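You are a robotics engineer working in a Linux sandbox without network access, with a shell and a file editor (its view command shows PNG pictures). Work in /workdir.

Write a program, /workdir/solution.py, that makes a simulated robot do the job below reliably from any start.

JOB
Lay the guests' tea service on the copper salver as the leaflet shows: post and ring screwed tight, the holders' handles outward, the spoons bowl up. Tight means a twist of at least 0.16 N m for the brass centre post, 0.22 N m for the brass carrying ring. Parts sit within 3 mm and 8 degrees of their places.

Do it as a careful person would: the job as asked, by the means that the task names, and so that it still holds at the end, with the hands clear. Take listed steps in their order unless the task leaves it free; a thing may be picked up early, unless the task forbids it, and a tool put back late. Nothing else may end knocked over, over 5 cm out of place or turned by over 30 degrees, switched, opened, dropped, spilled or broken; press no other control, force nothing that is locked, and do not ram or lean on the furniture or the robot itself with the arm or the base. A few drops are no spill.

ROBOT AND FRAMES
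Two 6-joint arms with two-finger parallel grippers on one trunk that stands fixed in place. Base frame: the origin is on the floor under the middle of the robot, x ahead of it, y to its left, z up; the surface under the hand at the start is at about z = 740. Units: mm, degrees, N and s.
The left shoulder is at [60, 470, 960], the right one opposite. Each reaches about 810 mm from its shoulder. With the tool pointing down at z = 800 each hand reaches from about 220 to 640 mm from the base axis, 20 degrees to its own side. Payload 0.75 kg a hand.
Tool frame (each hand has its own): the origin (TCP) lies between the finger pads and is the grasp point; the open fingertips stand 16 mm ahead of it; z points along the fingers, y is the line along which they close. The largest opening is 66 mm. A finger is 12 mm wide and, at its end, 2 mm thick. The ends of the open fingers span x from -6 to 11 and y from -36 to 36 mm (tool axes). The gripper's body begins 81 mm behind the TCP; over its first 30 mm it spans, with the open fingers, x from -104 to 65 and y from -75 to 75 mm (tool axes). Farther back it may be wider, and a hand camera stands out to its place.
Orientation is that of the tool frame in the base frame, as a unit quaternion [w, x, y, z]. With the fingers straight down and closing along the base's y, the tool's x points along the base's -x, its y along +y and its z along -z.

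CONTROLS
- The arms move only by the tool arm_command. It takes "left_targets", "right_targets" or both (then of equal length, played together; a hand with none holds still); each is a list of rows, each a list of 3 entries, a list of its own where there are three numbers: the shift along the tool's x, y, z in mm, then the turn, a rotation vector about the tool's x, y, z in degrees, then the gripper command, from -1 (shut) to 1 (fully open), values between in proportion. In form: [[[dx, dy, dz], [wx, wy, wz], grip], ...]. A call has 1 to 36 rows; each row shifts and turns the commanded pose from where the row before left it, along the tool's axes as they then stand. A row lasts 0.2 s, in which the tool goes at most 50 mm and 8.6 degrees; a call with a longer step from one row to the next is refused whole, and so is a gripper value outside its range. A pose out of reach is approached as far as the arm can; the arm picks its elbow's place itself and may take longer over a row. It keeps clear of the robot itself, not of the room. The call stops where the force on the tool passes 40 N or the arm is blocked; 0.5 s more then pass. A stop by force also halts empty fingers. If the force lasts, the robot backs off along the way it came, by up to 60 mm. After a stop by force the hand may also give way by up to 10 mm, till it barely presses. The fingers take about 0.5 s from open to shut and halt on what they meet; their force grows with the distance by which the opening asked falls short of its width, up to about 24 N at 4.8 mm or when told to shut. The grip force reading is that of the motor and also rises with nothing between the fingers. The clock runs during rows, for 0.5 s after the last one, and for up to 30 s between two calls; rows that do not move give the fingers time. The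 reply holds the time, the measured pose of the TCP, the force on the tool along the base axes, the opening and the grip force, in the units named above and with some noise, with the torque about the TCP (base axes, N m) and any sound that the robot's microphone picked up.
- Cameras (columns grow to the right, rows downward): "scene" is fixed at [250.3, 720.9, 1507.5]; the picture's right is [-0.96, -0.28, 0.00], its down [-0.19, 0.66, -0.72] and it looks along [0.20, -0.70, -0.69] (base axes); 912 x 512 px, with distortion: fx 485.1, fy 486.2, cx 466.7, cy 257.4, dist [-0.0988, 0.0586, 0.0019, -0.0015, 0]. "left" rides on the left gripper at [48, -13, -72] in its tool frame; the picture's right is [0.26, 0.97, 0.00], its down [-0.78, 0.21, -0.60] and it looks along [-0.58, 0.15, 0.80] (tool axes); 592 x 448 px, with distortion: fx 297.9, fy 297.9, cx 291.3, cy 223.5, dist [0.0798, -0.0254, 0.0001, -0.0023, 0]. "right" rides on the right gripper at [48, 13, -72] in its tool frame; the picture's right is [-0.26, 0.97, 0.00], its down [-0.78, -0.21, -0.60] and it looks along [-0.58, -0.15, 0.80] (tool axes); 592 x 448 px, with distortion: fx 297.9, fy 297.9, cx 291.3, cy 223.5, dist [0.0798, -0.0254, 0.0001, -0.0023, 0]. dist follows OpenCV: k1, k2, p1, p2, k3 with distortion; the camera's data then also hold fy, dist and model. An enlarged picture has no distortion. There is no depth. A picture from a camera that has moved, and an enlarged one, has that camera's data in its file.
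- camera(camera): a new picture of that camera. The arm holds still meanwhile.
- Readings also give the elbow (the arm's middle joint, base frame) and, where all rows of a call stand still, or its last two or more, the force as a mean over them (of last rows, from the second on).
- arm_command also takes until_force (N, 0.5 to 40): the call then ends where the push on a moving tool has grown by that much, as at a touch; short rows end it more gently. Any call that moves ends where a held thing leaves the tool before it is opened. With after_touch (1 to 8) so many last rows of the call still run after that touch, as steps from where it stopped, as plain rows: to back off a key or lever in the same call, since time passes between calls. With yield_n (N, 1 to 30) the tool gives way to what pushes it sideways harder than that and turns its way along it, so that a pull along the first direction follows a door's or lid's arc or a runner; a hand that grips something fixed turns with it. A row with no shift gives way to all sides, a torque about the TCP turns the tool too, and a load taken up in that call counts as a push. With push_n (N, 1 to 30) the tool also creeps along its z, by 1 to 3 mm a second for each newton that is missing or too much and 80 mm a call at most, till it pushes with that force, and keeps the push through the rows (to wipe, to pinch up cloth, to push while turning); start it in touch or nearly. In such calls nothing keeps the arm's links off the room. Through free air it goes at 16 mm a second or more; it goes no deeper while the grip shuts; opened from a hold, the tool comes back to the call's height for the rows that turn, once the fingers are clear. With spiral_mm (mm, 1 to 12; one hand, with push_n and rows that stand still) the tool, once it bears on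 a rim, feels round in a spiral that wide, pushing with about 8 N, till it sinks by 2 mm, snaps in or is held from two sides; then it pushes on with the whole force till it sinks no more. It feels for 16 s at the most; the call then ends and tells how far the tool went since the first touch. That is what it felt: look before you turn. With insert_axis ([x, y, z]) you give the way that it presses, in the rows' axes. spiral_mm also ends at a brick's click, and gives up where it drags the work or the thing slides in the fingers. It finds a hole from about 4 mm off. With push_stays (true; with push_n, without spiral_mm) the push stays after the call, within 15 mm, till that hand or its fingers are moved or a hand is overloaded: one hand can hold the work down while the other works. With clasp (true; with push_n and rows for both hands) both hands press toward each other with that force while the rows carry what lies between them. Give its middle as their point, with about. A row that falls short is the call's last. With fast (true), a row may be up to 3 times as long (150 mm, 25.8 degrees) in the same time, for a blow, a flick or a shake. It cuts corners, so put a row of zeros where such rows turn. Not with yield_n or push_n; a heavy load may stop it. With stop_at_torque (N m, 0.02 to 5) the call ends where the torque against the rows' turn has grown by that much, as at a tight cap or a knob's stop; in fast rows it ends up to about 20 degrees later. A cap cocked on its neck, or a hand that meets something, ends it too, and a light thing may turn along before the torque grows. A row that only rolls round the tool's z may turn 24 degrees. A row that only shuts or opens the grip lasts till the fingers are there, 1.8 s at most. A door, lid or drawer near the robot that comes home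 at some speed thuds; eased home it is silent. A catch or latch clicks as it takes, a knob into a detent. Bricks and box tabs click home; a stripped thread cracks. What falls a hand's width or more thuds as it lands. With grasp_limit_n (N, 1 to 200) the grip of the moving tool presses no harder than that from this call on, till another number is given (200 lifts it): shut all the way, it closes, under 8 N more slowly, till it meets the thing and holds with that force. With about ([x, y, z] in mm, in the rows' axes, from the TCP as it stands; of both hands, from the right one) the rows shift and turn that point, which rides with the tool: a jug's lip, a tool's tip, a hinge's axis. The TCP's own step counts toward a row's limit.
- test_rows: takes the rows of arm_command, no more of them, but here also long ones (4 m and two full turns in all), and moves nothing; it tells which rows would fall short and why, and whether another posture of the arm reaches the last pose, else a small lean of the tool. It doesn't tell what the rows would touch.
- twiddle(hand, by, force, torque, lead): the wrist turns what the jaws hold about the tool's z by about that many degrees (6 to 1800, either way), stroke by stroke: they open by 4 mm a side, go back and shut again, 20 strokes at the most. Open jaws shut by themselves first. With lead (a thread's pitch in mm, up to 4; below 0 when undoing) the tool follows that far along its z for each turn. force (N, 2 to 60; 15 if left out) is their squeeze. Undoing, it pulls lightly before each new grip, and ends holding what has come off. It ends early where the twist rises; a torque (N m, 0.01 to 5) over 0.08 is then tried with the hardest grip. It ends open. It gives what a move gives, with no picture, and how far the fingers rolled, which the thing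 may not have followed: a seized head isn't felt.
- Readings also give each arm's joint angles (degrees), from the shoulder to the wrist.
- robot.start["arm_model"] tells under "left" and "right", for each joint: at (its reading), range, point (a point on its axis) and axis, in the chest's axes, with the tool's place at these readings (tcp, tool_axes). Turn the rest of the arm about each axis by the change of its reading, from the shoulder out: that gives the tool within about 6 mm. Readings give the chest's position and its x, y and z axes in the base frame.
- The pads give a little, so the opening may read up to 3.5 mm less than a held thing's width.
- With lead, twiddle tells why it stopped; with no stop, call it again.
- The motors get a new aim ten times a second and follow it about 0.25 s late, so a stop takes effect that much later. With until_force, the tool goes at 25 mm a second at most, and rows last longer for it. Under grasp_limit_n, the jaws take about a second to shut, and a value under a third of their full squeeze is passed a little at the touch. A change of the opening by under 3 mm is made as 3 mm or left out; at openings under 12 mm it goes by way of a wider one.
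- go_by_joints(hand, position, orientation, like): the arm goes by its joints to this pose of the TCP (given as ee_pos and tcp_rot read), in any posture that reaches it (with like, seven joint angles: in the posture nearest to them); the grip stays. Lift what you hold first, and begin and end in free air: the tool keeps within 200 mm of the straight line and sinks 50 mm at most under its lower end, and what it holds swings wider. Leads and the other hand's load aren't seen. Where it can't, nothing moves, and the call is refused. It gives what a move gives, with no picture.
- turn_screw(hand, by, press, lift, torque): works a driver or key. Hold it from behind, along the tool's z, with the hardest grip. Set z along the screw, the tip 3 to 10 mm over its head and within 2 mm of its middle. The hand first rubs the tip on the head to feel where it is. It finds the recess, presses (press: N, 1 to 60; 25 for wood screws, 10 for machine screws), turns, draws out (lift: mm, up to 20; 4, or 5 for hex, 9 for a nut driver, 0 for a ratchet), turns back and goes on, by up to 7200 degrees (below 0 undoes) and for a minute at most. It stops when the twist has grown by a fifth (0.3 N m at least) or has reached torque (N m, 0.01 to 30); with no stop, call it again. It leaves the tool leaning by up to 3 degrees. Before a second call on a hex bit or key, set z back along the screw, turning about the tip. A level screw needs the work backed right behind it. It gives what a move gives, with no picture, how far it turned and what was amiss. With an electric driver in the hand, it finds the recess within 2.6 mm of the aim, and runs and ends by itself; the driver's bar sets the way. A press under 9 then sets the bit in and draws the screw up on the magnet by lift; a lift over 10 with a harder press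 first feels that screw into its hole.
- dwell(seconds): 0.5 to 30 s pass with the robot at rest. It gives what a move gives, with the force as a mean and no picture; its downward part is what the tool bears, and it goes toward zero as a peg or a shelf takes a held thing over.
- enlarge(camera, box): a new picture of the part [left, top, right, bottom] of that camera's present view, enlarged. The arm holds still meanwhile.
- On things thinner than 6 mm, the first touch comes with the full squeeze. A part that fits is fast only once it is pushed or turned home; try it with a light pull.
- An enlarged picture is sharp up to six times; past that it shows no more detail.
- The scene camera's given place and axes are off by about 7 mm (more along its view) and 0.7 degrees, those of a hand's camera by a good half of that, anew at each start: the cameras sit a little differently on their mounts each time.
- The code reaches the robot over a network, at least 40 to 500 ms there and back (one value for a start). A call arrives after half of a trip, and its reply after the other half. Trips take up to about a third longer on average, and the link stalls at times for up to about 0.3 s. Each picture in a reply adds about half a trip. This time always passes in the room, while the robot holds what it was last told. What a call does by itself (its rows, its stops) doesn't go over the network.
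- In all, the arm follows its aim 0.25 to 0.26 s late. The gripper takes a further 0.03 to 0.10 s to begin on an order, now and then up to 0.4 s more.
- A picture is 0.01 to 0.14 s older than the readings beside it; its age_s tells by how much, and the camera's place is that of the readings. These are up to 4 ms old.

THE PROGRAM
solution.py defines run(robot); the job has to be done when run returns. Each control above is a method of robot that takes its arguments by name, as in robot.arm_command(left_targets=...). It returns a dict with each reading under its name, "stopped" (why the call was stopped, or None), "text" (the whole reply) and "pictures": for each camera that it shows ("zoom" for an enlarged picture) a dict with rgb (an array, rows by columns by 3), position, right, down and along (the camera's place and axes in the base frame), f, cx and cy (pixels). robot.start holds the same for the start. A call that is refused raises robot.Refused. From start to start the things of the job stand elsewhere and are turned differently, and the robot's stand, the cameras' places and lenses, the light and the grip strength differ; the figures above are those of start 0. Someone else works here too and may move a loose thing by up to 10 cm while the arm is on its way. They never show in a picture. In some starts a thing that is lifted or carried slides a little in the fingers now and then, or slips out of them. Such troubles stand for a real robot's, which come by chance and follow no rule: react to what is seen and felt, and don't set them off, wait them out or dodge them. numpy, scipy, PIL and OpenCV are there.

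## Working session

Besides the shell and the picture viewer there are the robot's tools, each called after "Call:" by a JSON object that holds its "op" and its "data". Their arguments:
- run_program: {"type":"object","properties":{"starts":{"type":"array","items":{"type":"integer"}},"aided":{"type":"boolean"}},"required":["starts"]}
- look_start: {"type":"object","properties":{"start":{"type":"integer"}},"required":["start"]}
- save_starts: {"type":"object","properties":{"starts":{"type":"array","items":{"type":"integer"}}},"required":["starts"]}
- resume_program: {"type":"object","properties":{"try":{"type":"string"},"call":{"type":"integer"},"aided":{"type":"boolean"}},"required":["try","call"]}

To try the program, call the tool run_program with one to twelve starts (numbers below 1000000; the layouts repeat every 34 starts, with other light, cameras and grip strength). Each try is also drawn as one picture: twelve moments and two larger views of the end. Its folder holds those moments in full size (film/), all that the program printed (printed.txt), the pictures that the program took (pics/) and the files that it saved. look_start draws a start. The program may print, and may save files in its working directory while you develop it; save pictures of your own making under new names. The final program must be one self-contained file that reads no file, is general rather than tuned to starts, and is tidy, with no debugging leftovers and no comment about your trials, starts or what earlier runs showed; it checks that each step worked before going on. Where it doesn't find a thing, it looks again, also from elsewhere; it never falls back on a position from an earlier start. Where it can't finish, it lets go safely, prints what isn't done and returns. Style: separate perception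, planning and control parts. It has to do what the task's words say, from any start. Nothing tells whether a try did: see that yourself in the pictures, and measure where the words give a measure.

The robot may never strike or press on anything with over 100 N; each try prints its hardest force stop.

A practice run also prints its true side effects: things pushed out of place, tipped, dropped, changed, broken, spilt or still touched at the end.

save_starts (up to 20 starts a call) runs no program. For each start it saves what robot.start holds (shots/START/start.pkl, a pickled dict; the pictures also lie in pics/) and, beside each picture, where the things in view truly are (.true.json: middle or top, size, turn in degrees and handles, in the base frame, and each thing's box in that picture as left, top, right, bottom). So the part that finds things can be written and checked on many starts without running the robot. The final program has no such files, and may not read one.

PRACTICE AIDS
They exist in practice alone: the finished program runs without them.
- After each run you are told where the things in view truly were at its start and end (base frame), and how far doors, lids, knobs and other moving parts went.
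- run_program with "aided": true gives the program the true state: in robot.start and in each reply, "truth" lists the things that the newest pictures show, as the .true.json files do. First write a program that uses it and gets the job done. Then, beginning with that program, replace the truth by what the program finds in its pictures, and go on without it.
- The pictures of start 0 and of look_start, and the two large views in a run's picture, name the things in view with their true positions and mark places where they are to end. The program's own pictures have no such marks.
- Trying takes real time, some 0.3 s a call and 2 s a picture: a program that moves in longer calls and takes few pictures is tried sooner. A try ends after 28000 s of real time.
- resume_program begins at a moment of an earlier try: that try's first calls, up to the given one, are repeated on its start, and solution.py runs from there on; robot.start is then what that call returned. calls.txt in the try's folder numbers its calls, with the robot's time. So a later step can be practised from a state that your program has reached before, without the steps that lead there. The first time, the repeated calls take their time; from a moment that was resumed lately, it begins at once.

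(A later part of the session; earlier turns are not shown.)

```bash
cd /workdir && sed -n 1,330p src/d_planning.py
```

```text
# ======================================================================================================================
# Planning
# ======================================================================================================================

JOINT_LOW = np.array([-130, -95, 24, -110, 9, -166]) * DEG
JOINT_HIGH = np.array([130, 69, 166, 110, 121, 166]) * DEG
JOINT_EASE = np.array([10, 6, 22, 50, 23, 20]) * DEG       # nearer than this to a limit, a posture is less welcome
LONGEST_SPAN, EASY_SPAN = 600.0, 592.0                      # from the shoulder to the wrist
EASY_EFFORT, MOST_EFFORT = 10.2, 11.9                       # N m; between these the shoulder lifts only slowly
CARRY_HEIGHT = 852.0                                        # over all loose things but the post, wherever they may be
HOVER = 12.0                                                # over the rim that a thing is put into
RELAY_COST = 4.0                                            # of setting a thing down and taking it anew
CLOSE_COST = 8.0                                            # of a pose that leaves next to no room


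def strain(joints):
    """A cost that grows towards the limits of the joints; infinite beyond them."""
    room = np.minimum(joints - JOINT_LOW, JOINT_HIGH - joints)
    return np.where(np.all(room > 0, -1), np.sum(np.maximum(1 - room / JOINT_EASE, 0) ** 2, -1), np.inf)


def within_reach(hand, tools, point=np.zeros(3), span=LONGEST_SPAN):
    """The tool pose(s), leaned about a point of the tool as far as the arm's length demands, and those leans."""
    pivot = carry(tools, point)
    to_wrist, to_shoulder = wrist_of(tools) - pivot, SHOULDER[hand] - pivot
    a, b = norm(to_wrist), norm(to_shoulder)
    lean = np.maximum(np.arccos(np.clip(np.sum(to_wrist * to_shoulder, -1) / (a * b), -1, 1))
                      - np.arccos(np.clip((a * a + b * b - span ** 2) / (2 * a * b), -1, 1)), 0)
    return turned_about(pivot, unit(np.cross(to_wrist, to_shoulder)) * lean[..., None]) @ tools, lean


def between(start, end, count):
    """Poses along the straight way from one pose to another, both included."""
    share = np.linspace(0, 1, count)[:, None]
    poses = start @ to_pose(share * to_step(inverse(start) @ end))
    poses[:, :3, 3] = start[:3, 3] + share * (end[:3, 3] - start[:3, 3])
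    return poses


class Clutter:
    """All that the arm has to keep clear of: a height map grown by several margins, and the column on the salver.

    The column's dish overhangs, so it is kept as a table of distances by radius and height instead. `close` is the
    cost of going very close to things.
    """

    STEP, LOW, SIZE = 2.5, np.array([0.0, -700.0]), np.array([400, 640])
    MARGINS = (0, 2.5, 5, 7.5, 10, 15)

    def __init__(self, world, without=None, unseen=0.0, close=CLOSE_COST):
        self.finger_costs = np.array([np.inf, close, 2, 0.8, 0.3, 0.1, 0])          # by the number of margins that are kept
        self.body_costs = np.array([np.inf, np.inf, close, 3, 1.2, 0.4, 0])
        mat, salver = world.calibration.mat(), world.calibration.salver()
        column = [thing for thing in world.others(without) if thing.place is not None and thing.kind in (POST, DISH, RING)]
        self.axis, free = salver[:3, 3].astype(np.float32), np.ones((64, 220), np.uint8)
        for thing in column:
            free[self.column_cells(carry(thing.pose, thing.kind.fine_skin))] = 0
        self.column = cv2.distanceTransform(free, cv2.DIST_L2, 5)
        cells = np.column_stack(grid(*(low + self.STEP * np.arange(size) for low, size in zip(self.LOW, self.SIZE)), [0]))
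        tops = np.maximum(self.surroundings(world, cells), unseen)
        points = np.vstack([carry(salver, SALVER_SKIN), carry(mat, MAT_SKIN)] + [
            carry(thing.pose, thing.kind.skin) for thing in world.others(without) if thing not in column])
        np.maximum.at(tops, self.cells(points), points[:, 2])
        tops, ground = (layer.reshape(self.SIZE).astype(np.float32) for layer in (tops, world.level(cells)))
        self.maps = []
        for margin in self.MARGINS:
            disc = cv2.getStructuringElement(cv2.MORPH_ELLIPSE, (2 * int(margin / self.STEP) + 1,) * 2)
            self.maps.append(np.maximum(cv2.dilate(tops, disc) + margin, cv2.dilate(ground, disc) + 0.4 * margin - 1.2).ravel())

    @staticmethod
    def surroundings(world, cells):
        """The heights of the robot's own stand, of the leaflet, and of what else may stand behind the mat."""
        back = inverse(world.calibration.mat())
        x, y, _ = carry(back, cells).T
        beside = [points[:, 1].min() - 12 for points in (carry(back @ thing.pose, thing.kind.hull) for thing in world.things)
                  if points[:, 0].max() > LEAFLET_FOOT and points[:, 1].min() > 100]
        leaflet = (x > LEAFLET_FOOT) & (y > LEAFLET_SPAN[0]) & (y < min(beside + [LEAFLET_SPAN[1]]))
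        return np.max([np.where(leaflet, np.minimum(TABLE_Z + 2.5 * (x - LEAFLET_FOOT), 1020), 0),
                       np.where((x > LEAFLET_FOOT - 15) & (y <= LEAFLET_SPAN[0] - 100), TABLE_Z + 50, 0),
                       np.where(cells[:, 0] < 178, 838, 0)]
                      + [np.where(norm(cells[:, :2] - shoulder[:2]) < 95, 1030, 0) for shoulder in SHOULDER.values()], 0)

    def keep_off(self, hand, joints, distance):
        """Adds an arm, with all that lies under it and so far about it."""
        frames, taken = joint_frames(hand, joints), np.zeros(self.SIZE, np.uint8)
        corners = np.array([(frames[i][1::-1, 3] - self.LOW[::-1]) / self.STEP for i in (2, 3, 6)], np.int32)
        cv2.polylines(taken, [corners], False, 1, int(2 * distance / self.STEP))
        self.maps = [np.where(taken.ravel(), np.float32(np.inf), heights) for heights in self.maps]
        return self

    def cells(self, points):
        i, j = (np.clip((points[..., axis] - np.float32(self.LOW[axis])) * np.float32(1 / self.STEP) + np.float32(0.5),
                        0, int(self.SIZE[axis]) - 1).astype(np.int32) for axis in (X, Y))
        return i * int(self.SIZE[1]) + j

    def column_cells(self, points):
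        x, y, z = (points[..., axis] - self.axis[axis] for axis in (X, Y, Z))
        return np.minimum(np.sqrt(x * x + y * y) + 0.5, 63).astype(np.int32), np.clip(z + 0.5, 0, 219).astype(np.int32)

    def margins_kept(self, points, sag=0.0):
        """For each set of points, how many of the margins all of them keep."""
        cells, heights = self.cells(points), points[..., 2] - np.float32(sag)
        kept, live = np.full(len(points), len(self.maps)), np.arange(len(points))
        for heightmap in self.maps[::-1]:
            live = live[np.any(heights[live] < heightmap[cells[live]], 1)]
            kept[live] -= 1
        gap = self.column[self.column_cells(points[kept > 0])].min(1, initial=99)
        kept[kept > 0] = np.minimum(kept[kept > 0], np.searchsorted(self.MARGINS, gap - 1))
        return kept

    def room(self, hand, joints, openings, load=np.zeros((0, 3)), stride=1):
        """The margins that the fingers and their load keep, and those that the rest of the arm keeps."""
        frames = joint_frames(hand, joints)
        tools = frames[-1].astype(np.float32)
        finger, kept = FINGER_SKIN[::stride].astype(np.float32), []
        for side in (1, -1):
            moved = tools @ shift(y=side * np.broadcast_to(openings, len(tools)) / 2).astype(np.float32)
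            kept.append(self.margins_kept(carry(moved, finger * np.float32([1, side, 1]))))
        kept.append(self.margins_kept(carry(tools, load.astype(np.float32))))
        body = np.concatenate([carry(tools, BODY_SKIN[hand][::stride].astype(np.float32)),
                               carry(frames[3].astype(np.float32), FOREARM_SKIN[::stride].astype(np.float32))], 1)
        return np.min(kept, 0), self.margins_kept(body, 3.0)

    def cost(self, hand, joints, openings):
        costs = np.zeros(len(joints))
        for stride in (13, 1):
            live = np.isfinite(costs)
            fingers, body = self.room(hand, joints[live], openings[live], stride=stride)
            costs[live] = self.finger_costs[fingers] + self.body_costs[body]
        return costs


class Grasp:
    """One or many ways to hold a thing: the tool's pose in the thing's frame, and what goes with it.

    The fingers come from `back` behind it with that `opening`, pass the thing's side for the last `depth` of the way,
    and close to the `width`. `mass` is that of the thing.
    """

    def __init__(self, *fields):
        self.fields = [np.asarray(field) for field in fields]
        self.pose, self.width, self.opening, self.back, self.depth, self.cost, self.mass = self.fields

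    def __getitem__(self, index):
        return Grasp(*(field[index] for field in self.fields))

    def shifted_to(self, pose):
        return Grasp(pose, *self.fields[1:])

    def suits(self, gap):
        """Whether the fingers may stand at that gap in this grasp; their pads give, and so does a wide thing."""
        return 0.94 * self.width - 4.7 < gap < self.width + 3

    @property
    def runout(self):
        """How far the thing is from turning true when the wrist rolls; infinite for a hoop that is held edge to edge."""
        point, along = self.pose[..., :3, 3], self.pose[..., :3, 2]
        return np.where(self.width < 30, norm(point[..., :2] + 4 * along[..., :2]) + 60 * (np.pi - tilt_of(self.pose)), np.inf)

    @property
    def coaxial(self):
        return self.runout < 2


def touches(kind, pose, opening, margin):
    """Whether the gripper at a pose in the thing's frame comes within the margin of the thing."""
    points = carry(inverse(pose), kind.skin).astype(np.float32)
    near = on_finger(points[(np.abs(points[:, 0]) < 32) & (points[:, 2] < FINGERTIP + 3)], opening)
    return (FINGER.contains(near[near[:, 1] > -3], margin).any()
            or any(body.contains(points[points[:, 2] < -62], 6).any() for body in GRIPPER_BODY.values()))


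@functools.cache
def grasps_of(kind):
    """The grasps in which only the pads touch a thing of the kind; for a round one, those with one heading."""
    pitches = np.r_[np.arange(-60, 61, 5), 68, 76, np.arange(90, 271, 18), -76, -68] * DEG
    rows = []
    for site in kind.sites:
        opening = site.opening
        nearby = kind.fine_skin[norm(kind.fine_skin - site.point) < opening / 2 + 35]
        for heading, pitch in itertools.product(site.headings, pitches):
            poses = (shift(*site.point) @ turn(Z, heading - np.pi / 2) @ shift(np.arange(-6, 7, 2) if site.slack else [0])
                     @ turn(Y, np.pi + pitch) @ shift(-site.aside, 0, site.depth - FINGERTIP))
            (width, middle), pose = min(((pinch(carry(inverse(pose), nearby), opening), pose) for pose in poses),
                                        key=lambda option: option[0][0])
            pose = pose @ shift(y=middle * (site.slack > 0))
            if width < site.width + site.slack + 0.5 and not any(touches(kind, pose @ shift(z=-gap), opening, 1.5) for gap in (0, 25)):
                back = max(40, FINGERTIP + 15 - carry(inverse(pose), kind.hull)[:, 2].min())
                cost = site.hold + site.swivel * abs(wrap(pitch))
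                rows.append((pose, max(width, site.width), opening, back, site.depth + 8, cost, kind.mass))
    return Grasp(*zip(*rows))


def handling_costs(clutter, hand, poses, grasps, depth):
    """The cost of taking a thing from each of the poses, or of leaving it there, with each of the grasps.

    `depth` is how far the thing has to move straight up or down there.
    """
    tools = poses[:, None] @ grasps.pose
    costs = np.where(tools[..., 2, 2] < -0.15, 0.3 * (1 + tools[..., 2, 2]) + 2 * np.abs(tools[..., 2, 1]), np.inf)
    live = np.nonzero(np.isfinite(costs))
    joints = joints_for(hand, within_reach(hand, tools[live])[0])
    efforts = effort(hand, joints, grasps.mass[live[1]])
    costs[live] += strain(joints) + np.where(efforts < MOST_EFFORT, 2 * np.maximum(efforts - EASY_EFFORT, 0), np.inf)
    for share_back, rise, most_lean in ((0, 0, 2), (0, depth, 3), (0, depth + HOVER, 5), (0.5, 0, 4), (1, 0, 8)):
        live = np.nonzero(np.isfinite(costs))
        for part in np.array_split(np.arange(len(live[0])), len(live[0]) // 500 + 1):
            index = live[0][part], live[1][part]
            station, lean = within_reach(hand, shift(z=rise) @ tools[index] @ shift(z=-share_back * grasps.back[index[1]]))
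            joints = joints_for(hand, station)
            cost = np.where(lean < most_lean * DEG, 0.2 * strain(joints) + lean / (most_lean * DEG), np.inf)
            fine = np.isfinite(cost)
            if (rise != depth or not rise) and fine.any():
                cost[fine] += (0.4 if share_back or rise else 1) * clutter.cost(hand, joints[fine], grasps.opening[index[1]][fine])
            costs[index] += cost
    return costs


class Place:
    """Where a thing may be put: its pose, the turns about its axis that will do, with their costs, and its depth.

    A thing with a `foot` of some radius may be let go slightly tipped, and then settles by itself. On a thread,
    `skew_cost` is that of a grasp that won't do for screwing.
    """

    def __init__(self, pose, depth=0.0, spins=(0.0,), spin_costs=0.0, name=None, skew_cost=0.0, foot=0.0):
        self.pose, self.depth, self.name, self.skew_cost, self.foot = pose, depth, name, skew_cost, foot
        self.poses, self.pose_costs = pose @ turn(Z, spins), np.broadcast_to(spin_costs, len(spins))

    def allow_tipping(self):
        tips = shift(z=self.foot * np.sin(TIP)) @ turn(Z, circle(6)) @ turn(X, TIP) @ turn(Z, -circle(6))
        self.poses = np.vstack([self.poses, *(self.pose @ tips[:, None] @ inverse(self.pose) @ self.poses)])
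        self.pose_costs, self.foot = np.concatenate([self.pose_costs] + 6 * [self.pose_costs + 1.0]), 0.0

    def costs(self, clutter, hand, grasps):
        costs = handling_costs(clutter, hand, self.poses, grasps, self.depth) + self.pose_costs[:, None]
        return costs + np.where(grasps.coaxial, 0, self.skew_cost)


TIP = 5 * DEG
FEET = {HOLDER: 20.0, GLASS: 17.5, LID: 29.0}
ANY_SPIN = circle(24)
DEPTHS = {POST: 10.0, DISH: 44.0, RING: 10.0, HOLDER: 7.0, GLASS: 22.0, LID: 6.0, SPOON: 40.0}


def places_for(world, kind):
    """The places of a kind on the salver, from the hardest to reach to the easiest.

    A thing that goes into another one is aimed halfway between its true place and the other's mouth.
    """
    poses, below = world.calibration.salver() @ LAYOUT[kind], {GLASS: HOLDER, LID: GLASS}.get(kind)
    for thing in world.of_kind(below):
        if thing.place is not None:
            poses[thing.place, :2, 3] = (poses[thing.place, :2, 3] + carry(thing.pose, below.height * UP)[:2]) / 2
    spins = np.zeros(1) if kind is HOLDER else circle(24 if kind.period else 48)
    spin_costs = 0.8 * np.abs(wrap(spins - SPOON_SPIN, np.pi)) * (kind is SPOON)
    places = [Place(pose, DEPTHS[kind], spins, spin_costs, name, 2.5 * (kind in TIGHT), FEET.get(kind, 0.0))
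              for name, pose in enumerate(poses)]
    shoulders = [SHOULDER["right"]] if kind is SPOON else SHOULDER.values()
    return sorted(places, key=lambda place: -min(norm(place.pose[:2, 3] - shoulder[:2]) for shoulder in shoulders))


def origin_of(world, thing):
    """The place that a thing is to be taken from. An upright spoon turns a little to suit the fingers."""
    kind = thing.kind
    if thing.socketed:
        spins = np.arange(-75, 91, 15) * DEG
        return Place(thing.pose, DEPTHS[kind], spins, 1.5 * spins ** 2)
    return Place(thing.pose, DEPTHS[kind] * world.on_salver(thing), (0.0,) if kind.period else ANY_SPIN,
                 skew_cost=0 if thing.place is None else np.inf)


def free_spots(world, thing, radius):
    """Spots on the mat with so much room about them, apart from the thing; those first that both hands reach."""
    mat, salver = world.calibration.mat(), world.calibration.salver()
    others = np.vstack([carry(other.pose, other.kind.hull) for other in world.others(thing)] + [carry(mat, MAT_SKIN)])
    spots = carry(mat, np.column_stack(grid(*(np.arange(low + radius + 4, high - radius - 4, 12)
                                              for low, high in MAT_EXTENT.T), [0])))
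    free = np.minimum(cKDTree(others[:, :2]).query(spots[:, :2])[0], norm(spots[:, :2] - salver[:2, 3]) - SALVER_RADIUS)
    farthest = np.max([norm(spots[:, :2] - shoulder[:2]) for shoulder in SHOULDER.values()], 0)
    order = np.argsort(farthest - 3 * np.minimum(free - radius, 45))
    chosen = []
    for spot in spots[order[free[order] > radius + 10]]:
        if len(chosen) < 12 and all(norm(spot - other) > 50 for other in chosen):
            chosen.append(spot)
    return np.reshape(chosen, (-1, 3))


def stopovers(world, thing, lean=0):
    """Free places where the thing may be set down with that lean, to be taken anew."""
    kind = thing.kind
    if lean:
        spots = free_spots(world, thing, kind.shape.radius)[:4]
        return [Place(pose, 0.0, (0.0,) if kind.period else ANY_SPIN)
                for pose in stood(kind, rest_turns(kind, lean)[::5], spots, spots[:, 2]).reshape(-1, 4, 4)]
    if kind is SPOON:
        return [Place(pose, DEPTHS[kind], ANY_SPIN) for pose in world.empty_sockets()]
    return [Place(shift(*spot), 0.0, circle(12) if kind.period else ANY_SPIN)
            for spot in free_spots(world, thing, norm(kind.hull[:, :2]).max())]


def last_resorts(world, thing, pose):
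    """The place that a held thing came from, and free places where it may be left with the lean that it has at the pose."""
    spots, turns = free_spots(world, thing, thing.kind.shape.radius), turn(Z, circle(8)) @ shift(*-pose[:3, 3]) @ pose
    return [origin_of(world, thing)] + [Place(pose) for pose in stood(thing.kind, turns, spots, spots[:, 2]).reshape(-1, 4, 4)]


class Transfer:
    """A plan to take a thing with one hand and put it down; `via` is the place, if that isn't yet its own."""

    def __init__(self, cost, thing=None, hand=None, via=None, grasp_costs=None, tipping=False):
        self.cost, self.thing, self.hand, self.via, self.grasp_costs = cost, thing, hand, via, grasp_costs
        self.tipping, self.grasp = tipping, None

    def misgivings(self):
        """The costs that a failure with the chosen grasp adds to all grasps, most to those like it."""
        if self.grasp is None:
            return 1.0
        steps = to_step(inverse(self.grasp.pose) @ grasps_of(self.thing.kind).pose)
        return 0.3 + 1.2 * np.exp(-norm(steps[:, :3]) / 15 - norm(steps[:, 3:]) / (25 * DEG))


def plan_transfer(world, things, place, penalties, close):
    """The best way to bring one of the things to the place, or at least nearer to it; None if there is none.

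    `penalties` maps a thing and a hand to the cost of each grasp that earlier failures add; `close` is as for Clutter.
    """
    kind = things[0].kind
```

```bash
cd /workdir && sed -n 330,531p src/d_planning.py; cat src/e_control.py
```

```text
    kind = things[0].kind
    grasps, clutters = grasps_of(kind), {thing: Clutter(world, thing, close=close) for thing in things}
    taking = {(thing, hand): origin_of(world, thing).costs(clutters[thing], hand, grasps).min(0) + grasps.cost
              + penalties.get((thing, hand), 0) for thing in things for hand in SIDE}
    ease = {thing: min(taking[thing, hand].min() for hand in SIDE) for thing in things}
    things = sorted((thing for thing in things if np.isfinite(ease[thing])), key=ease.get)
    if not things:
        return None
    if kind is SPOON:
        # A spoon in a tube bars the way to the stands behind it, so the awkward ones go first.
        things = [max(things, key=ease.get)]
    clutter = clutters[things[0]] if len(things) == 1 else Clutter(world, close=close)
    leaving = {hand: place.costs(clutter, hand, grasps).min(0) for hand in SIDE}
    tipping = place.foot and min((costs + grasps.cost).min() for costs in leaving.values()) > 2.5
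    if tipping:
        place.allow_tipping()
        leaving = {hand: place.costs(clutter, hand, grasps).min(0) for hand in SIDE}
    best = min((Transfer((taking[thing, hand] + leaving[hand]).min(), thing, hand, None, leaving[hand], tipping)
                for thing in things for hand in SIDE), key=lambda plan: plan.cost)
    for thing in things:
        if ease[thing] + RELAY_COST > best.cost or thing.place is not None:
            break
        for via in stopovers(world, thing):
            there = {hand: via.costs(clutters[thing], hand, grasps) for hand in SIDE}
            if not kind.period:
                there = {hand: costs.min(0, keepdims=True) for hand, costs in there.items()}
            onward = np.min([(there[hand] + leaving[hand] + grasps.cost).min(1) for hand in SIDE], 0)
            for hand in SIDE:
                totals = (there[hand] + taking[thing, hand]).min(1) + onward + RELAY_COST
                if totals.min() < best.cost:
                    spin = totals.argmin()
                    stop = Place(via.poses[spin], via.depth) if kind.period else via
                    best = Transfer(totals.min(), thing, hand, stop, there[hand][spin])
            if best.cost < 2 * RELAY_COST:
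                return best
    if np.isfinite(best.cost):
        return best
    return plan_righting(world, things, taking, clutters) if things[0].place is None else None


def plan_righting(world, things, taking, clutters):
    """A transfer that leaves one of the things upright, or else lying so that it can be set upright; or None."""
    kind = things[0].kind
    best, grasps = Transfer(np.inf), grasps_of(kind)
    from_the_top = np.where(tilt_of(grasps.pose) > (117 - kind.rights_from) * DEG, grasps.cost, np.inf)
    for thing in things:
        for lean in sorted({kind.rights_from, *kind.rests}):
            for via in stopovers(world, thing, lean) if lean < min(tilt_of(thing.pose) / DEG + 10, 140) else ():
                if norm(via.pose[:2, 3] - thing.pose[:2, 3]) < 30 and not lean or best.cost < lean / 10:
                    continue
                there = {hand: via.costs(clutters[thing], hand, grasps).min(0) for hand in SIDE}
                onward = min((costs + from_the_top).min() for costs in there.values()) + lean / 10
                best = min([best] + [Transfer((there[hand] + taking[thing, hand]).min() + onward, thing, hand, via, there[hand])
                                     for hand in SIDE], key=lambda plan: plan.cost)
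    return best if np.isfinite(best.cost) else None


def plan_grip(world, plan, penalty, near=None):
    """The grasp for a transfer and the tool's pose for it, if need be near a given one; None if there is none."""
    origin, grasps = origin_of(world, plan.thing), grasps_of(plan.thing.kind)
    costs = origin.costs(Clutter(world, plan.thing), plan.hand, grasps) + grasps.cost + plan.grasp_costs + penalty
    tools = origin.poses[:, None] @ grasps.pose
    if near is not None:
        costs += 4 * norm(to_step(inverse(near) @ tools)[..., 3:]) + 0.02 * norm(tools[..., :3, 3] - near[:3, 3])
    spin, index = np.unravel_index(costs.argmin(), costs.shape)
    return (index, tools[spin, index]) if np.isfinite(costs.min()) else None


def plan_release(clutter, hand, grasp, places, near=None):
    """The first of the places that a held thing can be put in, and its pose there; None if there is none."""
    for place in places:
        costs = place.costs(clutter, hand, grasp[None])[:, 0]
        if near is not None:
            costs += 4 * norm(to_step(inverse(near) @ place.poses @ grasp.pose)[..., 3:])
        if np.isfinite(costs.min()):
            return place, place.poses[costs.argmin()]
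    return None


def rising(hand, joints, lift):
    """The joint angles along a straight lift; the tool leans where the arm would be too short."""
    start = tool_pose(hand, joints)
    span = np.linspace(max(norm(wrist_of(start) - SHOULDER[hand]), EASY_SPAN), EASY_SPAN, 12)
    tools = within_reach(hand, shift(*np.linspace(np.zeros(3), lift, 12).T) @ start, span=span)[0]
    way = np.unwrap(np.vstack([joints, joints_for(hand, tools)[1:]]), axis=0)
    way = way[:np.argmax(np.r_[np.isnan(way).any(1), True])]
    return np.clip(way, np.minimum(JOINT_LOW, joints), np.maximum(JOINT_HIGH, joints))


def plan_route(clutter, hand, start, goal, opening, load=np.zeros((0, 3)), lowest=CARRY_HEIGHT):
    """Legs of joint angles from start to goal: up, across and down, as low as is free; None if no height is."""
    def kept(leg):
        return np.minimum(*clutter.room(hand, leg, opening, load))

    def way_up(joints, height):
        tool = tool_pose(hand, joints)
        rise = max(0, height - carry(tool, np.vstack([[0, opening / 2, FINGERTIP], [0, -opening / 2, FINGERTIP], load]))[:, 2].min())
        drifts = np.zeros(2), 0.3 * unit(tool[:2, 3] - clutter.axis[:2]), -0.6 * tool[:2, 2]
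        ways = [rising(hand, joints, rise * np.r_[drift, 1]) for drift in drifts]
        way, margins = max(((way, kept(way)) for way in ways), key=lambda option: (option[1].min(), option[1].mean()))
        return way if margins.min() >= min(margins[0], 4) else None

    for height in np.arange(lowest, 1130, 22) if np.isfinite(goal).all() else ():
        up, down = way_up(start, height), way_up(goal, height)
        if up is not None and down is not None:
            across = np.linspace(up[-1], down[-1], int(np.abs(down[-1] - up[-1]).max() / (1.5 * DEG)) + 3)
            if kept(across).min() == len(clutter.MARGINS):
                return [up, across, down[::-1]]
    return None


SIGHT_SPAN, SIGHT_CELLS = np.array([0.88, 0.66]), 41        # the tangents of half the cameras' angles of view


@functools.cache
def sight_of(hand):
    """Which directions of a hand's camera the open fingers leave free."""
    rays = np.column_stack(grid(*(np.linspace(-span, span, SIGHT_CELLS) for span in SIGHT_SPAN), [1]))
    hidden = fingers_hide(carry(CAMERA_MOUNT[hand], 300 * rays), CAMERA_MOUNT[hand][:3, 3], FULL_OPENING, 5)
    return np.pad(~hidden.reshape(SIGHT_CELLS, SIGHT_CELLS)[1:-1, 1:-1], 1)


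def coverage(hand, cameras, spots):
    """How well, from 0 to 1, a camera at each of the poses shows what stands at each of the spots."""
    shown = 1
    for height in (0, 45):
        ahead = carry(inverse(cameras), spots + height * UP)
        slant = ahead[..., :2] / np.maximum(ahead[..., 2:], 1) / SIGHT_SPAN
        index = np.round((np.clip(slant, -1, 1) + 1) * (SIGHT_CELLS - 1) / 2).astype(int)
        shown = shown * sight_of(hand)[index[..., 0], index[..., 1]]
    distance = norm(spots - cameras[..., None, :3, 3])
    steepness = (cameras[..., None, 2, 3] - spots[:, 2]) / distance
    return shown * np.clip((450 - distance) / 170, 0, 1) * np.clip((steepness - 0.45) / 0.25, 0, 1)


def viewpoints(clutter, hand, targets, slants, distances):
    """Random poses of a hand's camera from which it looks at the targets, with their postures; only those that are free."""
    azimuth, spin, slant, distance = RANDOM.uniform(*np.array([(0, 2 * np.pi), (0, 2 * np.pi), slants, distances]).T,
                                                    (len(targets), 4)).T
    cameras = (shift(*targets.T) @ turn(Z, azimuth) @ turn(Y, np.pi + slant) @ turn(Z, spin) @ shift(z=-distance)
               @ turn(X, -20 * DEG))
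    postures = joints_for(hand, cameras @ inverse(CAMERA_MOUNT[hand]))
    live = np.flatnonzero(strain(postures) < 0.5)[:600]
    live = live[np.minimum(*clutter.room(hand, postures[live], FULL_OPENING)) == len(clutter.MARGINS)]
    return cameras[live], postures[live]


def plan_look(clutter, hand, joints, spots, needs, earlier):
    """The posture whose picture does most for the spots' needs, and its gain.

    It keeps away from the places of the earlier views' cameras.
    """
    targets = spots[RANDOM.choice(len(spots), 5000, p=needs / needs.sum())]
    cameras, postures = viewpoints(clutter, hand, targets, (0, 0.8), (220, 340))
    if not len(cameras):
        return None, 0.0
    gains = coverage(hand, cameras, spots) @ needs
    merits = gains * (1 - 0.05 * np.abs(postures - joints).max(1))
    for view in earlier:
        merits *= np.clip(norm(cameras[:, :3, 3] - view.camera[:3, 3]) / 120, 0.3, 1)
    return postures[merits.argmax()], gains[merits.argmax()]


def plan_watch(world, clutter, hand, joints, pose, direction):
    """The postures from which a hand's camera best shows the handle of a spoon at a pose, looking along a direction."""
    handle = carry(pose, np.linspace(0, 70, 11)[:, None] * UP)
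    cameras, postures = viewpoints(clutter, hand, np.tile(handle[3], (10000, 1)), (0.6, 1.05), (260, 460))
    rays = cameras[:, :3, 3] - handle[0]
    merits = np.abs(rays @ direction) / norm(rays) ** 2 * (1 - 0.1 * np.abs(postures - joints).max(1))
    tried = np.argsort(-merits)[::4]
    for i in tried:
        merits[i] *= (1.02 - np.any([shape.hides(carry(inverse(at), handle), carry(inverse(at), cameras[i, :3, 3]))
                                     for shape, at in world.bodies()], 0).mean()) ** 1.5
    return postures[tried[np.argsort(-merits[tried])[:6]]]


PULL = 38.0                 # how far from the middle of the mat the salver may be drawn
PULL_OPENING, PULL_BACK = 40.0, 45.0
EASY_DISTANCE = 556.0       # from a shoulder to where its hand works upright over the post


def plan_pull(world):
    """How to slide the salver nearer by one of its tubes: the hand, the tool's pose and the shift; None if needless."""
    salver, mat = world.calibration.salver(), world.calibration.mat()
    hand, other = sorted(SIDE, key=lambda hand: norm((salver[:3, 3] - SHOULDER[hand])[:2]))

    def remoteness(spots):
        return norm(spots - SHOULDER[hand][:2]) + 0.35 * norm(spots - SHOULDER[other][:2])

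    ways = np.linspace(salver[:2, 3], carry(mat @ turn(Z, circle(36)), [PULL, 0, 0])[:, :2], 7)[1:]
    loose = [carry(thing.pose, thing.kind.hull) for thing in world.things if not world.on_salver(thing)]
    room = cKDTree(np.vstack(loose + [carry(mat, MAT_SKIN)])[:, :2]).query(ways)[0]
    costs = remoteness(ways) + 10 * np.maximum(SALVER_RADIUS + 12 - np.minimum.accumulate(room), 0)
    if norm((salver[:3, 3] - SHOULDER[hand])[:2]) < EASY_DISTANCE or costs.min() > remoteness(salver[:2, 3]) - 25:
        return None
    pull = np.r_[ways.reshape(-1, 2)[costs.argmin()] - salver[:2, 3], 0]
    tube = max(salver @ TUBES, key=lambda tube: tube[:3, 3] @ pull)
    tools = tube @ turn(Z, circle(12)) @ turn(Y, np.pi) @ shift(-3, 0, -29)
    joints = joints_for(hand, tools)
    tools, joints = tools[np.isfinite(strain(joints))], joints[np.isfinite(strain(joints))]
    costs = strain(joints) + Clutter(world).cost(hand, joints, np.full(len(joints), PULL_OPENING))
    return (hand, tools[costs.argmin()], pull) if np.isfinite(costs).any() else None


# ======================================================================================================================
# Control
# ======================================================================================================================

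ROW_TIME, MOST_ROWS = 0.2, 36
ROW_SHIFT, ROW_TURN, ROW_ROLL = 47.0, 8.3 * DEG, 23 * DEG       # the most that is asked of one row
BRISK, STEADY, SLOW = 190.0, 70.0, 22.0     # speeds of the tool in mm/s; a turn counts by the arc at TURN_RADIUS
TURN_RADIUS = 300.0
TCP = np.zeros(3)
LIGHT_GRIP, FULL_GRIP = 6.0, 200.0          # limits to the fingers' force, in N


class Setback(Exception):
    """A step has not gone as planned."""


def strides(hand, way):
    """How far the tool shifts between each two postures of a way, and how far it or any joint turns."""
    tools = tool_pose(hand, way)
    steps = to_step(inverse(tools[:-1]) @ tools[1:])
    return norm(steps[:, :3]), np.maximum(norm(steps[:, 3:]), np.abs(np.diff(way, axis=0)).max(1))


class Arm:
    """One arm, whose soft joints sag under their load and come to rest anywhere in a band about their aim.

    The aim therefore leads each joint by the edge of that band in its direction of travel. `reading` and `aim` are in
    the motors' terms, `joints` and `tool` in those of the room. `mass` is that of what the hand holds.
    """

    SAG = np.array([0, 0.15, 0.118, 0.65, 0.3, 0]) * DEG            # for each N m of load
    PLAY = np.array([0.15, 0.17, 0.33, 0.15, 0.18, 0.17]) * DEG     # half the band without a load
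    DRAG = np.array([0, 0.085, 0, 0, 0, 0]) * DEG                   # what each N m of load adds to that
    STIR = 0.025 * DEG          # the least change of a joint that is asked for
    JERK = 0.35 * DEG           # the wrist's joints can't make smaller steps than this

    def __init__(self, robot, hand, calibration):
        self.robot, self.hand, self.calibration = robot, hand, calibration
        self.signs = np.where([True, False, False, True, False, True], -SIDE[hand], 1)
        self.aim, self.command, self.trim = None, None, np.eye(4)
        self.opening, self.grip, self.mass = FULL_OPENING, FULL_GRIP, 0.0
        self.note(robot.start)

    def note(self, reply):
        """Takes the readings of a reply. The joint angles are coarse, so the tool's pose is used to refine them."""
        self.readings = {key[len(self.hand) + 1:]: value for key, value in reply.items() if key.startswith(self.hand)}
        self.gap, self.stopped = self.readings["finger_gap"], reply["stopped"]
        coarse = np.array(self.readings["joint angles"])[[0, 1, 3, 4, 5, 6]] * DEG * self.signs
        tool = tool_pose(self.hand, coarse)
        spin = Rotation.from_quat(np.roll(self.readings["tcp_rot"], -1)) * Rotation.from_matrix(tool[:3, :3]).inv()
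        weights = 1 / np.r_[np.full(3, 0.12), np.full(3, 0.06 * DEG), np.full(6, 0.03 * DEG)]
        rates = np.vstack([jacobian(self.hand, coarse, tool[:3, 3]), np.eye(6)]) * weights[:, None]
        errors = np.r_[self.readings["ee_pos"] - tool[:3, 3], spin.as_rotvec(), np.zeros(6)] * weights
        self.reading = coarse + np.linalg.lstsq(rates, errors, rcond=None)[0]

    @property
    def empty(self):
        """Whether the fingers have shut on nothing."""
        return self.gap < 0.5

    @property
    def joints(self):
        return self.reading + self.calibration.joint_errors(self.hand, self.reading)

    @property
    def tool(self):
        return self.trim @ tool_pose(self.hand, self.joints)

    def call(self, control, **arguments):
        try:
            return getattr(self.robot, control)(**arguments)
        except self.robot.Refused as refusal:
            self.aim = None
            raise Setback(f"the {self.hand} arm refused: {refusal}") from refusal

    def picture(self):
        picture = self.call("enlarge", camera=self.hand, box=[0, 0, 592, 448])["pictures"]["zoom"]
        return View(self.hand, picture, self.reading, self.gap)

    def agree_with(self, view):
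        """Takes the view's word for where the tool is, as long as the arm stays near."""
        self.trim = view.tool @ inverse(tool_pose(self.hand, self.joints))

    def anchor(self):
        """Makes the aim known again, by an absolute move to where the arm stands."""
        aim = self.aim_for(self.reading)
        pose = tool_pose(self.hand, aim)
        self.note(self.call("go_by_joints", hand=self.hand, position=pose[:3, 3].tolist(), like=self.readings["joint angles"],
                            orientation=np.roll(Rotation.from_matrix(pose[:3, :3]).as_quat(), 1).tolist()))
        self.aim, self.command = aim, pose

    def send(self, aims):
        """Commands the joint angles, in a row or more each. The robot takes rounded rows, so each makes up for the last."""
        if self.aim is None:
            self.anchor()
        aims = np.vstack([self.aim, aims])
        shifts, turns = strides(self.hand, aims)
        counts = np.maximum(shifts / ROW_SHIFT, turns / np.where(np.diff(aims, axis=0)[:, :5].any(1), ROW_TURN, ROW_ROLL))
        aims = np.vstack([np.linspace(one, other, int(count) + 2)[1:] for one, other, count in zip(aims, aims[1:], counts)])
        for first in range(0, len(aims), MOST_ROWS):
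            part, rows = aims[first:first + MOST_ROWS], []
            for pose in tool_pose(self.hand, part):
                step = to_step(inverse(self.command) @ pose)
                rows.append([step[:3].round(1).tolist(), (step[3:] / DEG).round(2).tolist(),
                             float(2 * self.opening / FULL_OPENING - 1)])
                self.command = self.command @ to_pose(np.r_[rows[-1][0], np.multiply(rows[-1][1], DEG)])
            self.note(self.call("arm_command", grasp_limit_n=self.grip, **{f"{self.hand}_targets": rows}))
            self.aim = None if self.stopped else part[-1]
            if self.stopped:
                raise Setback(f"the {self.hand} arm was stopped: {self.stopped}")

    def aim_for(self, reading, lead=0.0):
        """The aim at which the joints stand at the reading: in the middle of their bands, or so many half bands on."""
        torques = weight_torques(self.hand, reading)
        return reading - self.SAG * torques + lead * (self.PLAY + self.DRAG * np.abs(torques))

    def follow(self, way, speed, pressing=False, urge=1.0):
        """Moves along a way of joint angles, easing in and out; `urge` scales the lead of the aims.

        Unless it is pressing on something, the arm ends with its aims in the middle of their bands, where the joints
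        don't creep.
        """
        way = np.vstack([self.joints, way])
        shifts, turns = strides(self.hand, way)
        lifting = np.interp(effort(self.hand, way[1:], self.mass), [EASY_EFFORT, MOST_EFFORT], [BRISK, 0.5 * SLOW])
        lifts = -np.diff(way[:, 1]) * lever_of(self.hand, way[1:])
        travel = np.r_[0, np.cumsum(np.max([shifts, TURN_RADIUS * turns, lifts * np.where(lifting < speed, speed / lifting, 0)], 0))]
        ramp = 3 if travel[-1] > 4 * speed * ROW_TIME else 1
        count = int(travel[-1] / (speed * ROW_TIME)) + ramp
        pace = np.minimum(np.minimum(np.arange(count), np.arange(count)[::-1]) + 1, ramp)
        way = np.column_stack([np.interp(travel[-1] * np.cumsum(pace) / pace.sum(), travel, joint) for joint in way.T])
        reached, headings, aims = self.reading, np.zeros(6), []
        for goal in way - self.calibration.joint_errors(self.hand, way - self.joints + self.reading):
            moving = np.abs(goal - reached) > self.STIR
            headings, reached = np.where(moving, np.sign(goal - reached), headings), np.where(moving, goal, reached)
            aims.append(self.aim_for(reached, urge * headings))
        self.send(aims if pressing else aims + [aims[-1], self.aim_for(reached)])

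    def way_along(self, tools, point=TCP, stiffness=JERK):
        """Joint angles that take a point of the tool along with the poses.

        A joint of the wrist that would move less than `stiffness` stays, and the arm makes up for it.
        """
        tools = inverse(self.trim) @ tools
        way = np.unwrap(np.vstack([self.joints, joints_for(self.hand, within_reach(self.hand, tools, point)[0])]), axis=0)[1:]
        if not np.isfinite(way).all():
            raise Setback(f"the {self.hand} arm can't reach")
        still = 3 + np.flatnonzero(np.abs(way - self.joints).max(0)[3:] < stiffness)
        way[:, still] = self.joints[still]
        for joints, goal in zip(way, carry(tools, point)):
            for _ in range(2):
                at = carry(tool_pose(self.hand, joints), point)
                joints[:3] += np.linalg.solve(jacobian(self.hand, joints, at)[:3, :3], goal - at)
        return way

    def slide(self, tool, speed=STEADY, point=TCP, stiffness=JERK, pressing=False):
        """Moves straight to a pose of the tool."""
        count = int(norm(tool[:3, 3] - self.tool[:3, 3]) / 4) + 3
        self.follow(self.way_along(between(self.tool, tool, count)[1:], point, stiffness), speed, pressing)

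    def shortfall(self, tool, point, outward_tolerance):
        """The changes of waist, shoulder and elbow that bring a point of the tool to its place, and what each is worth.

        Their worths are the shifts sideways, in height and outward; the elbow stays if its own is within the tolerance.
        """
        change = (self.way_along(tool[None], point, np.inf)[0] - self.joints)[:3]
        waist, shoulder, elbow = jacobian(self.hand, self.joints, carry(self.tool, point))[:3, :3].T
        levers = norm(np.array([waist, shoulder, elbow - shoulder * elbow[2] / shoulder[2]]))
        if abs(change[2]) * levers[2] < outward_tolerance:
            change[1:] = change[1] + change[2] * elbow[2] / shoulder[2], 0
        return change, np.abs(change) * levers

    def settle(self, tool, point=TCP, tolerances=(0.7, 1.2, 0.7)):
        """Brings a point of the tool to its place, to within the tolerances sideways, in height and outward.

        For the last bit the shoulder moves on its own, as it shakes the other joints loose.
        """
        urge, asked = np.ones(6), np.zeros(6)
        for _ in range(8):
            change, worths = self.shortfall(tool, point, tolerances[2])
            due = worths > tolerances
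            if not due.any():
                return
            half_band = self.aim_for(self.reading, 1) - self.aim_for(self.reading)
            urge[:3] += np.clip(0.5 * change * np.sign(asked[:3]) / half_band[:3], -0.2, 0.2)
            asked[:3] = change * ([0, 1, 0] if due[1] and abs(change[2]) < 0.6 * DEG else due)
            self.follow(self.joints + asked, SLOW, urge=urge)

    def dip(self, tool, point, beyond):
        """Lowers a point of the tool onto its place, and `beyond` it, by the shoulder alone, which is the truest way."""
        self.settle(tool, point, (0.35, np.inf, 0.4))
        goal = self.joints
        goal[1] += self.shortfall(tool, point, np.inf)[0][1] + beyond / lever_of(self.hand, goal)
        self.follow(goal, SLOW, pressing=True)

    def twist(self, posture, angle, force):
        """Rolls the hand on, while the arm keeps a posture and presses down with about that force. Returns the torque."""
        aim = self.aim_for(posture, np.eye(6)[1])
        aim[1] += self.SAG[1] * force * lever_of(self.hand, posture) / 1000
        aim[5] = self.aim[5] + angle
        self.send([aim])
        return self.readings["torque"][2]

    def roll(self, angle):
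        """Rolls the free hand about its own axis."""
        self.send(self.aim_for(self.reading) + np.outer([0, angle], np.eye(6)[5]))

    def relax(self):
        """Stops pressing on whatever the hand touches."""
        self.send([self.aim_for(self.reading)])

    def set_opening(self, opening, mass=0.0, grip=FULL_GRIP):
        """Opens or shuts the fingers; `mass` is that of what they then hold."""
        self.opening, self.grip, self.mass = opening, grip, mass
        self.send([self.aim_for(self.reading) if self.aim is None else self.aim])
```

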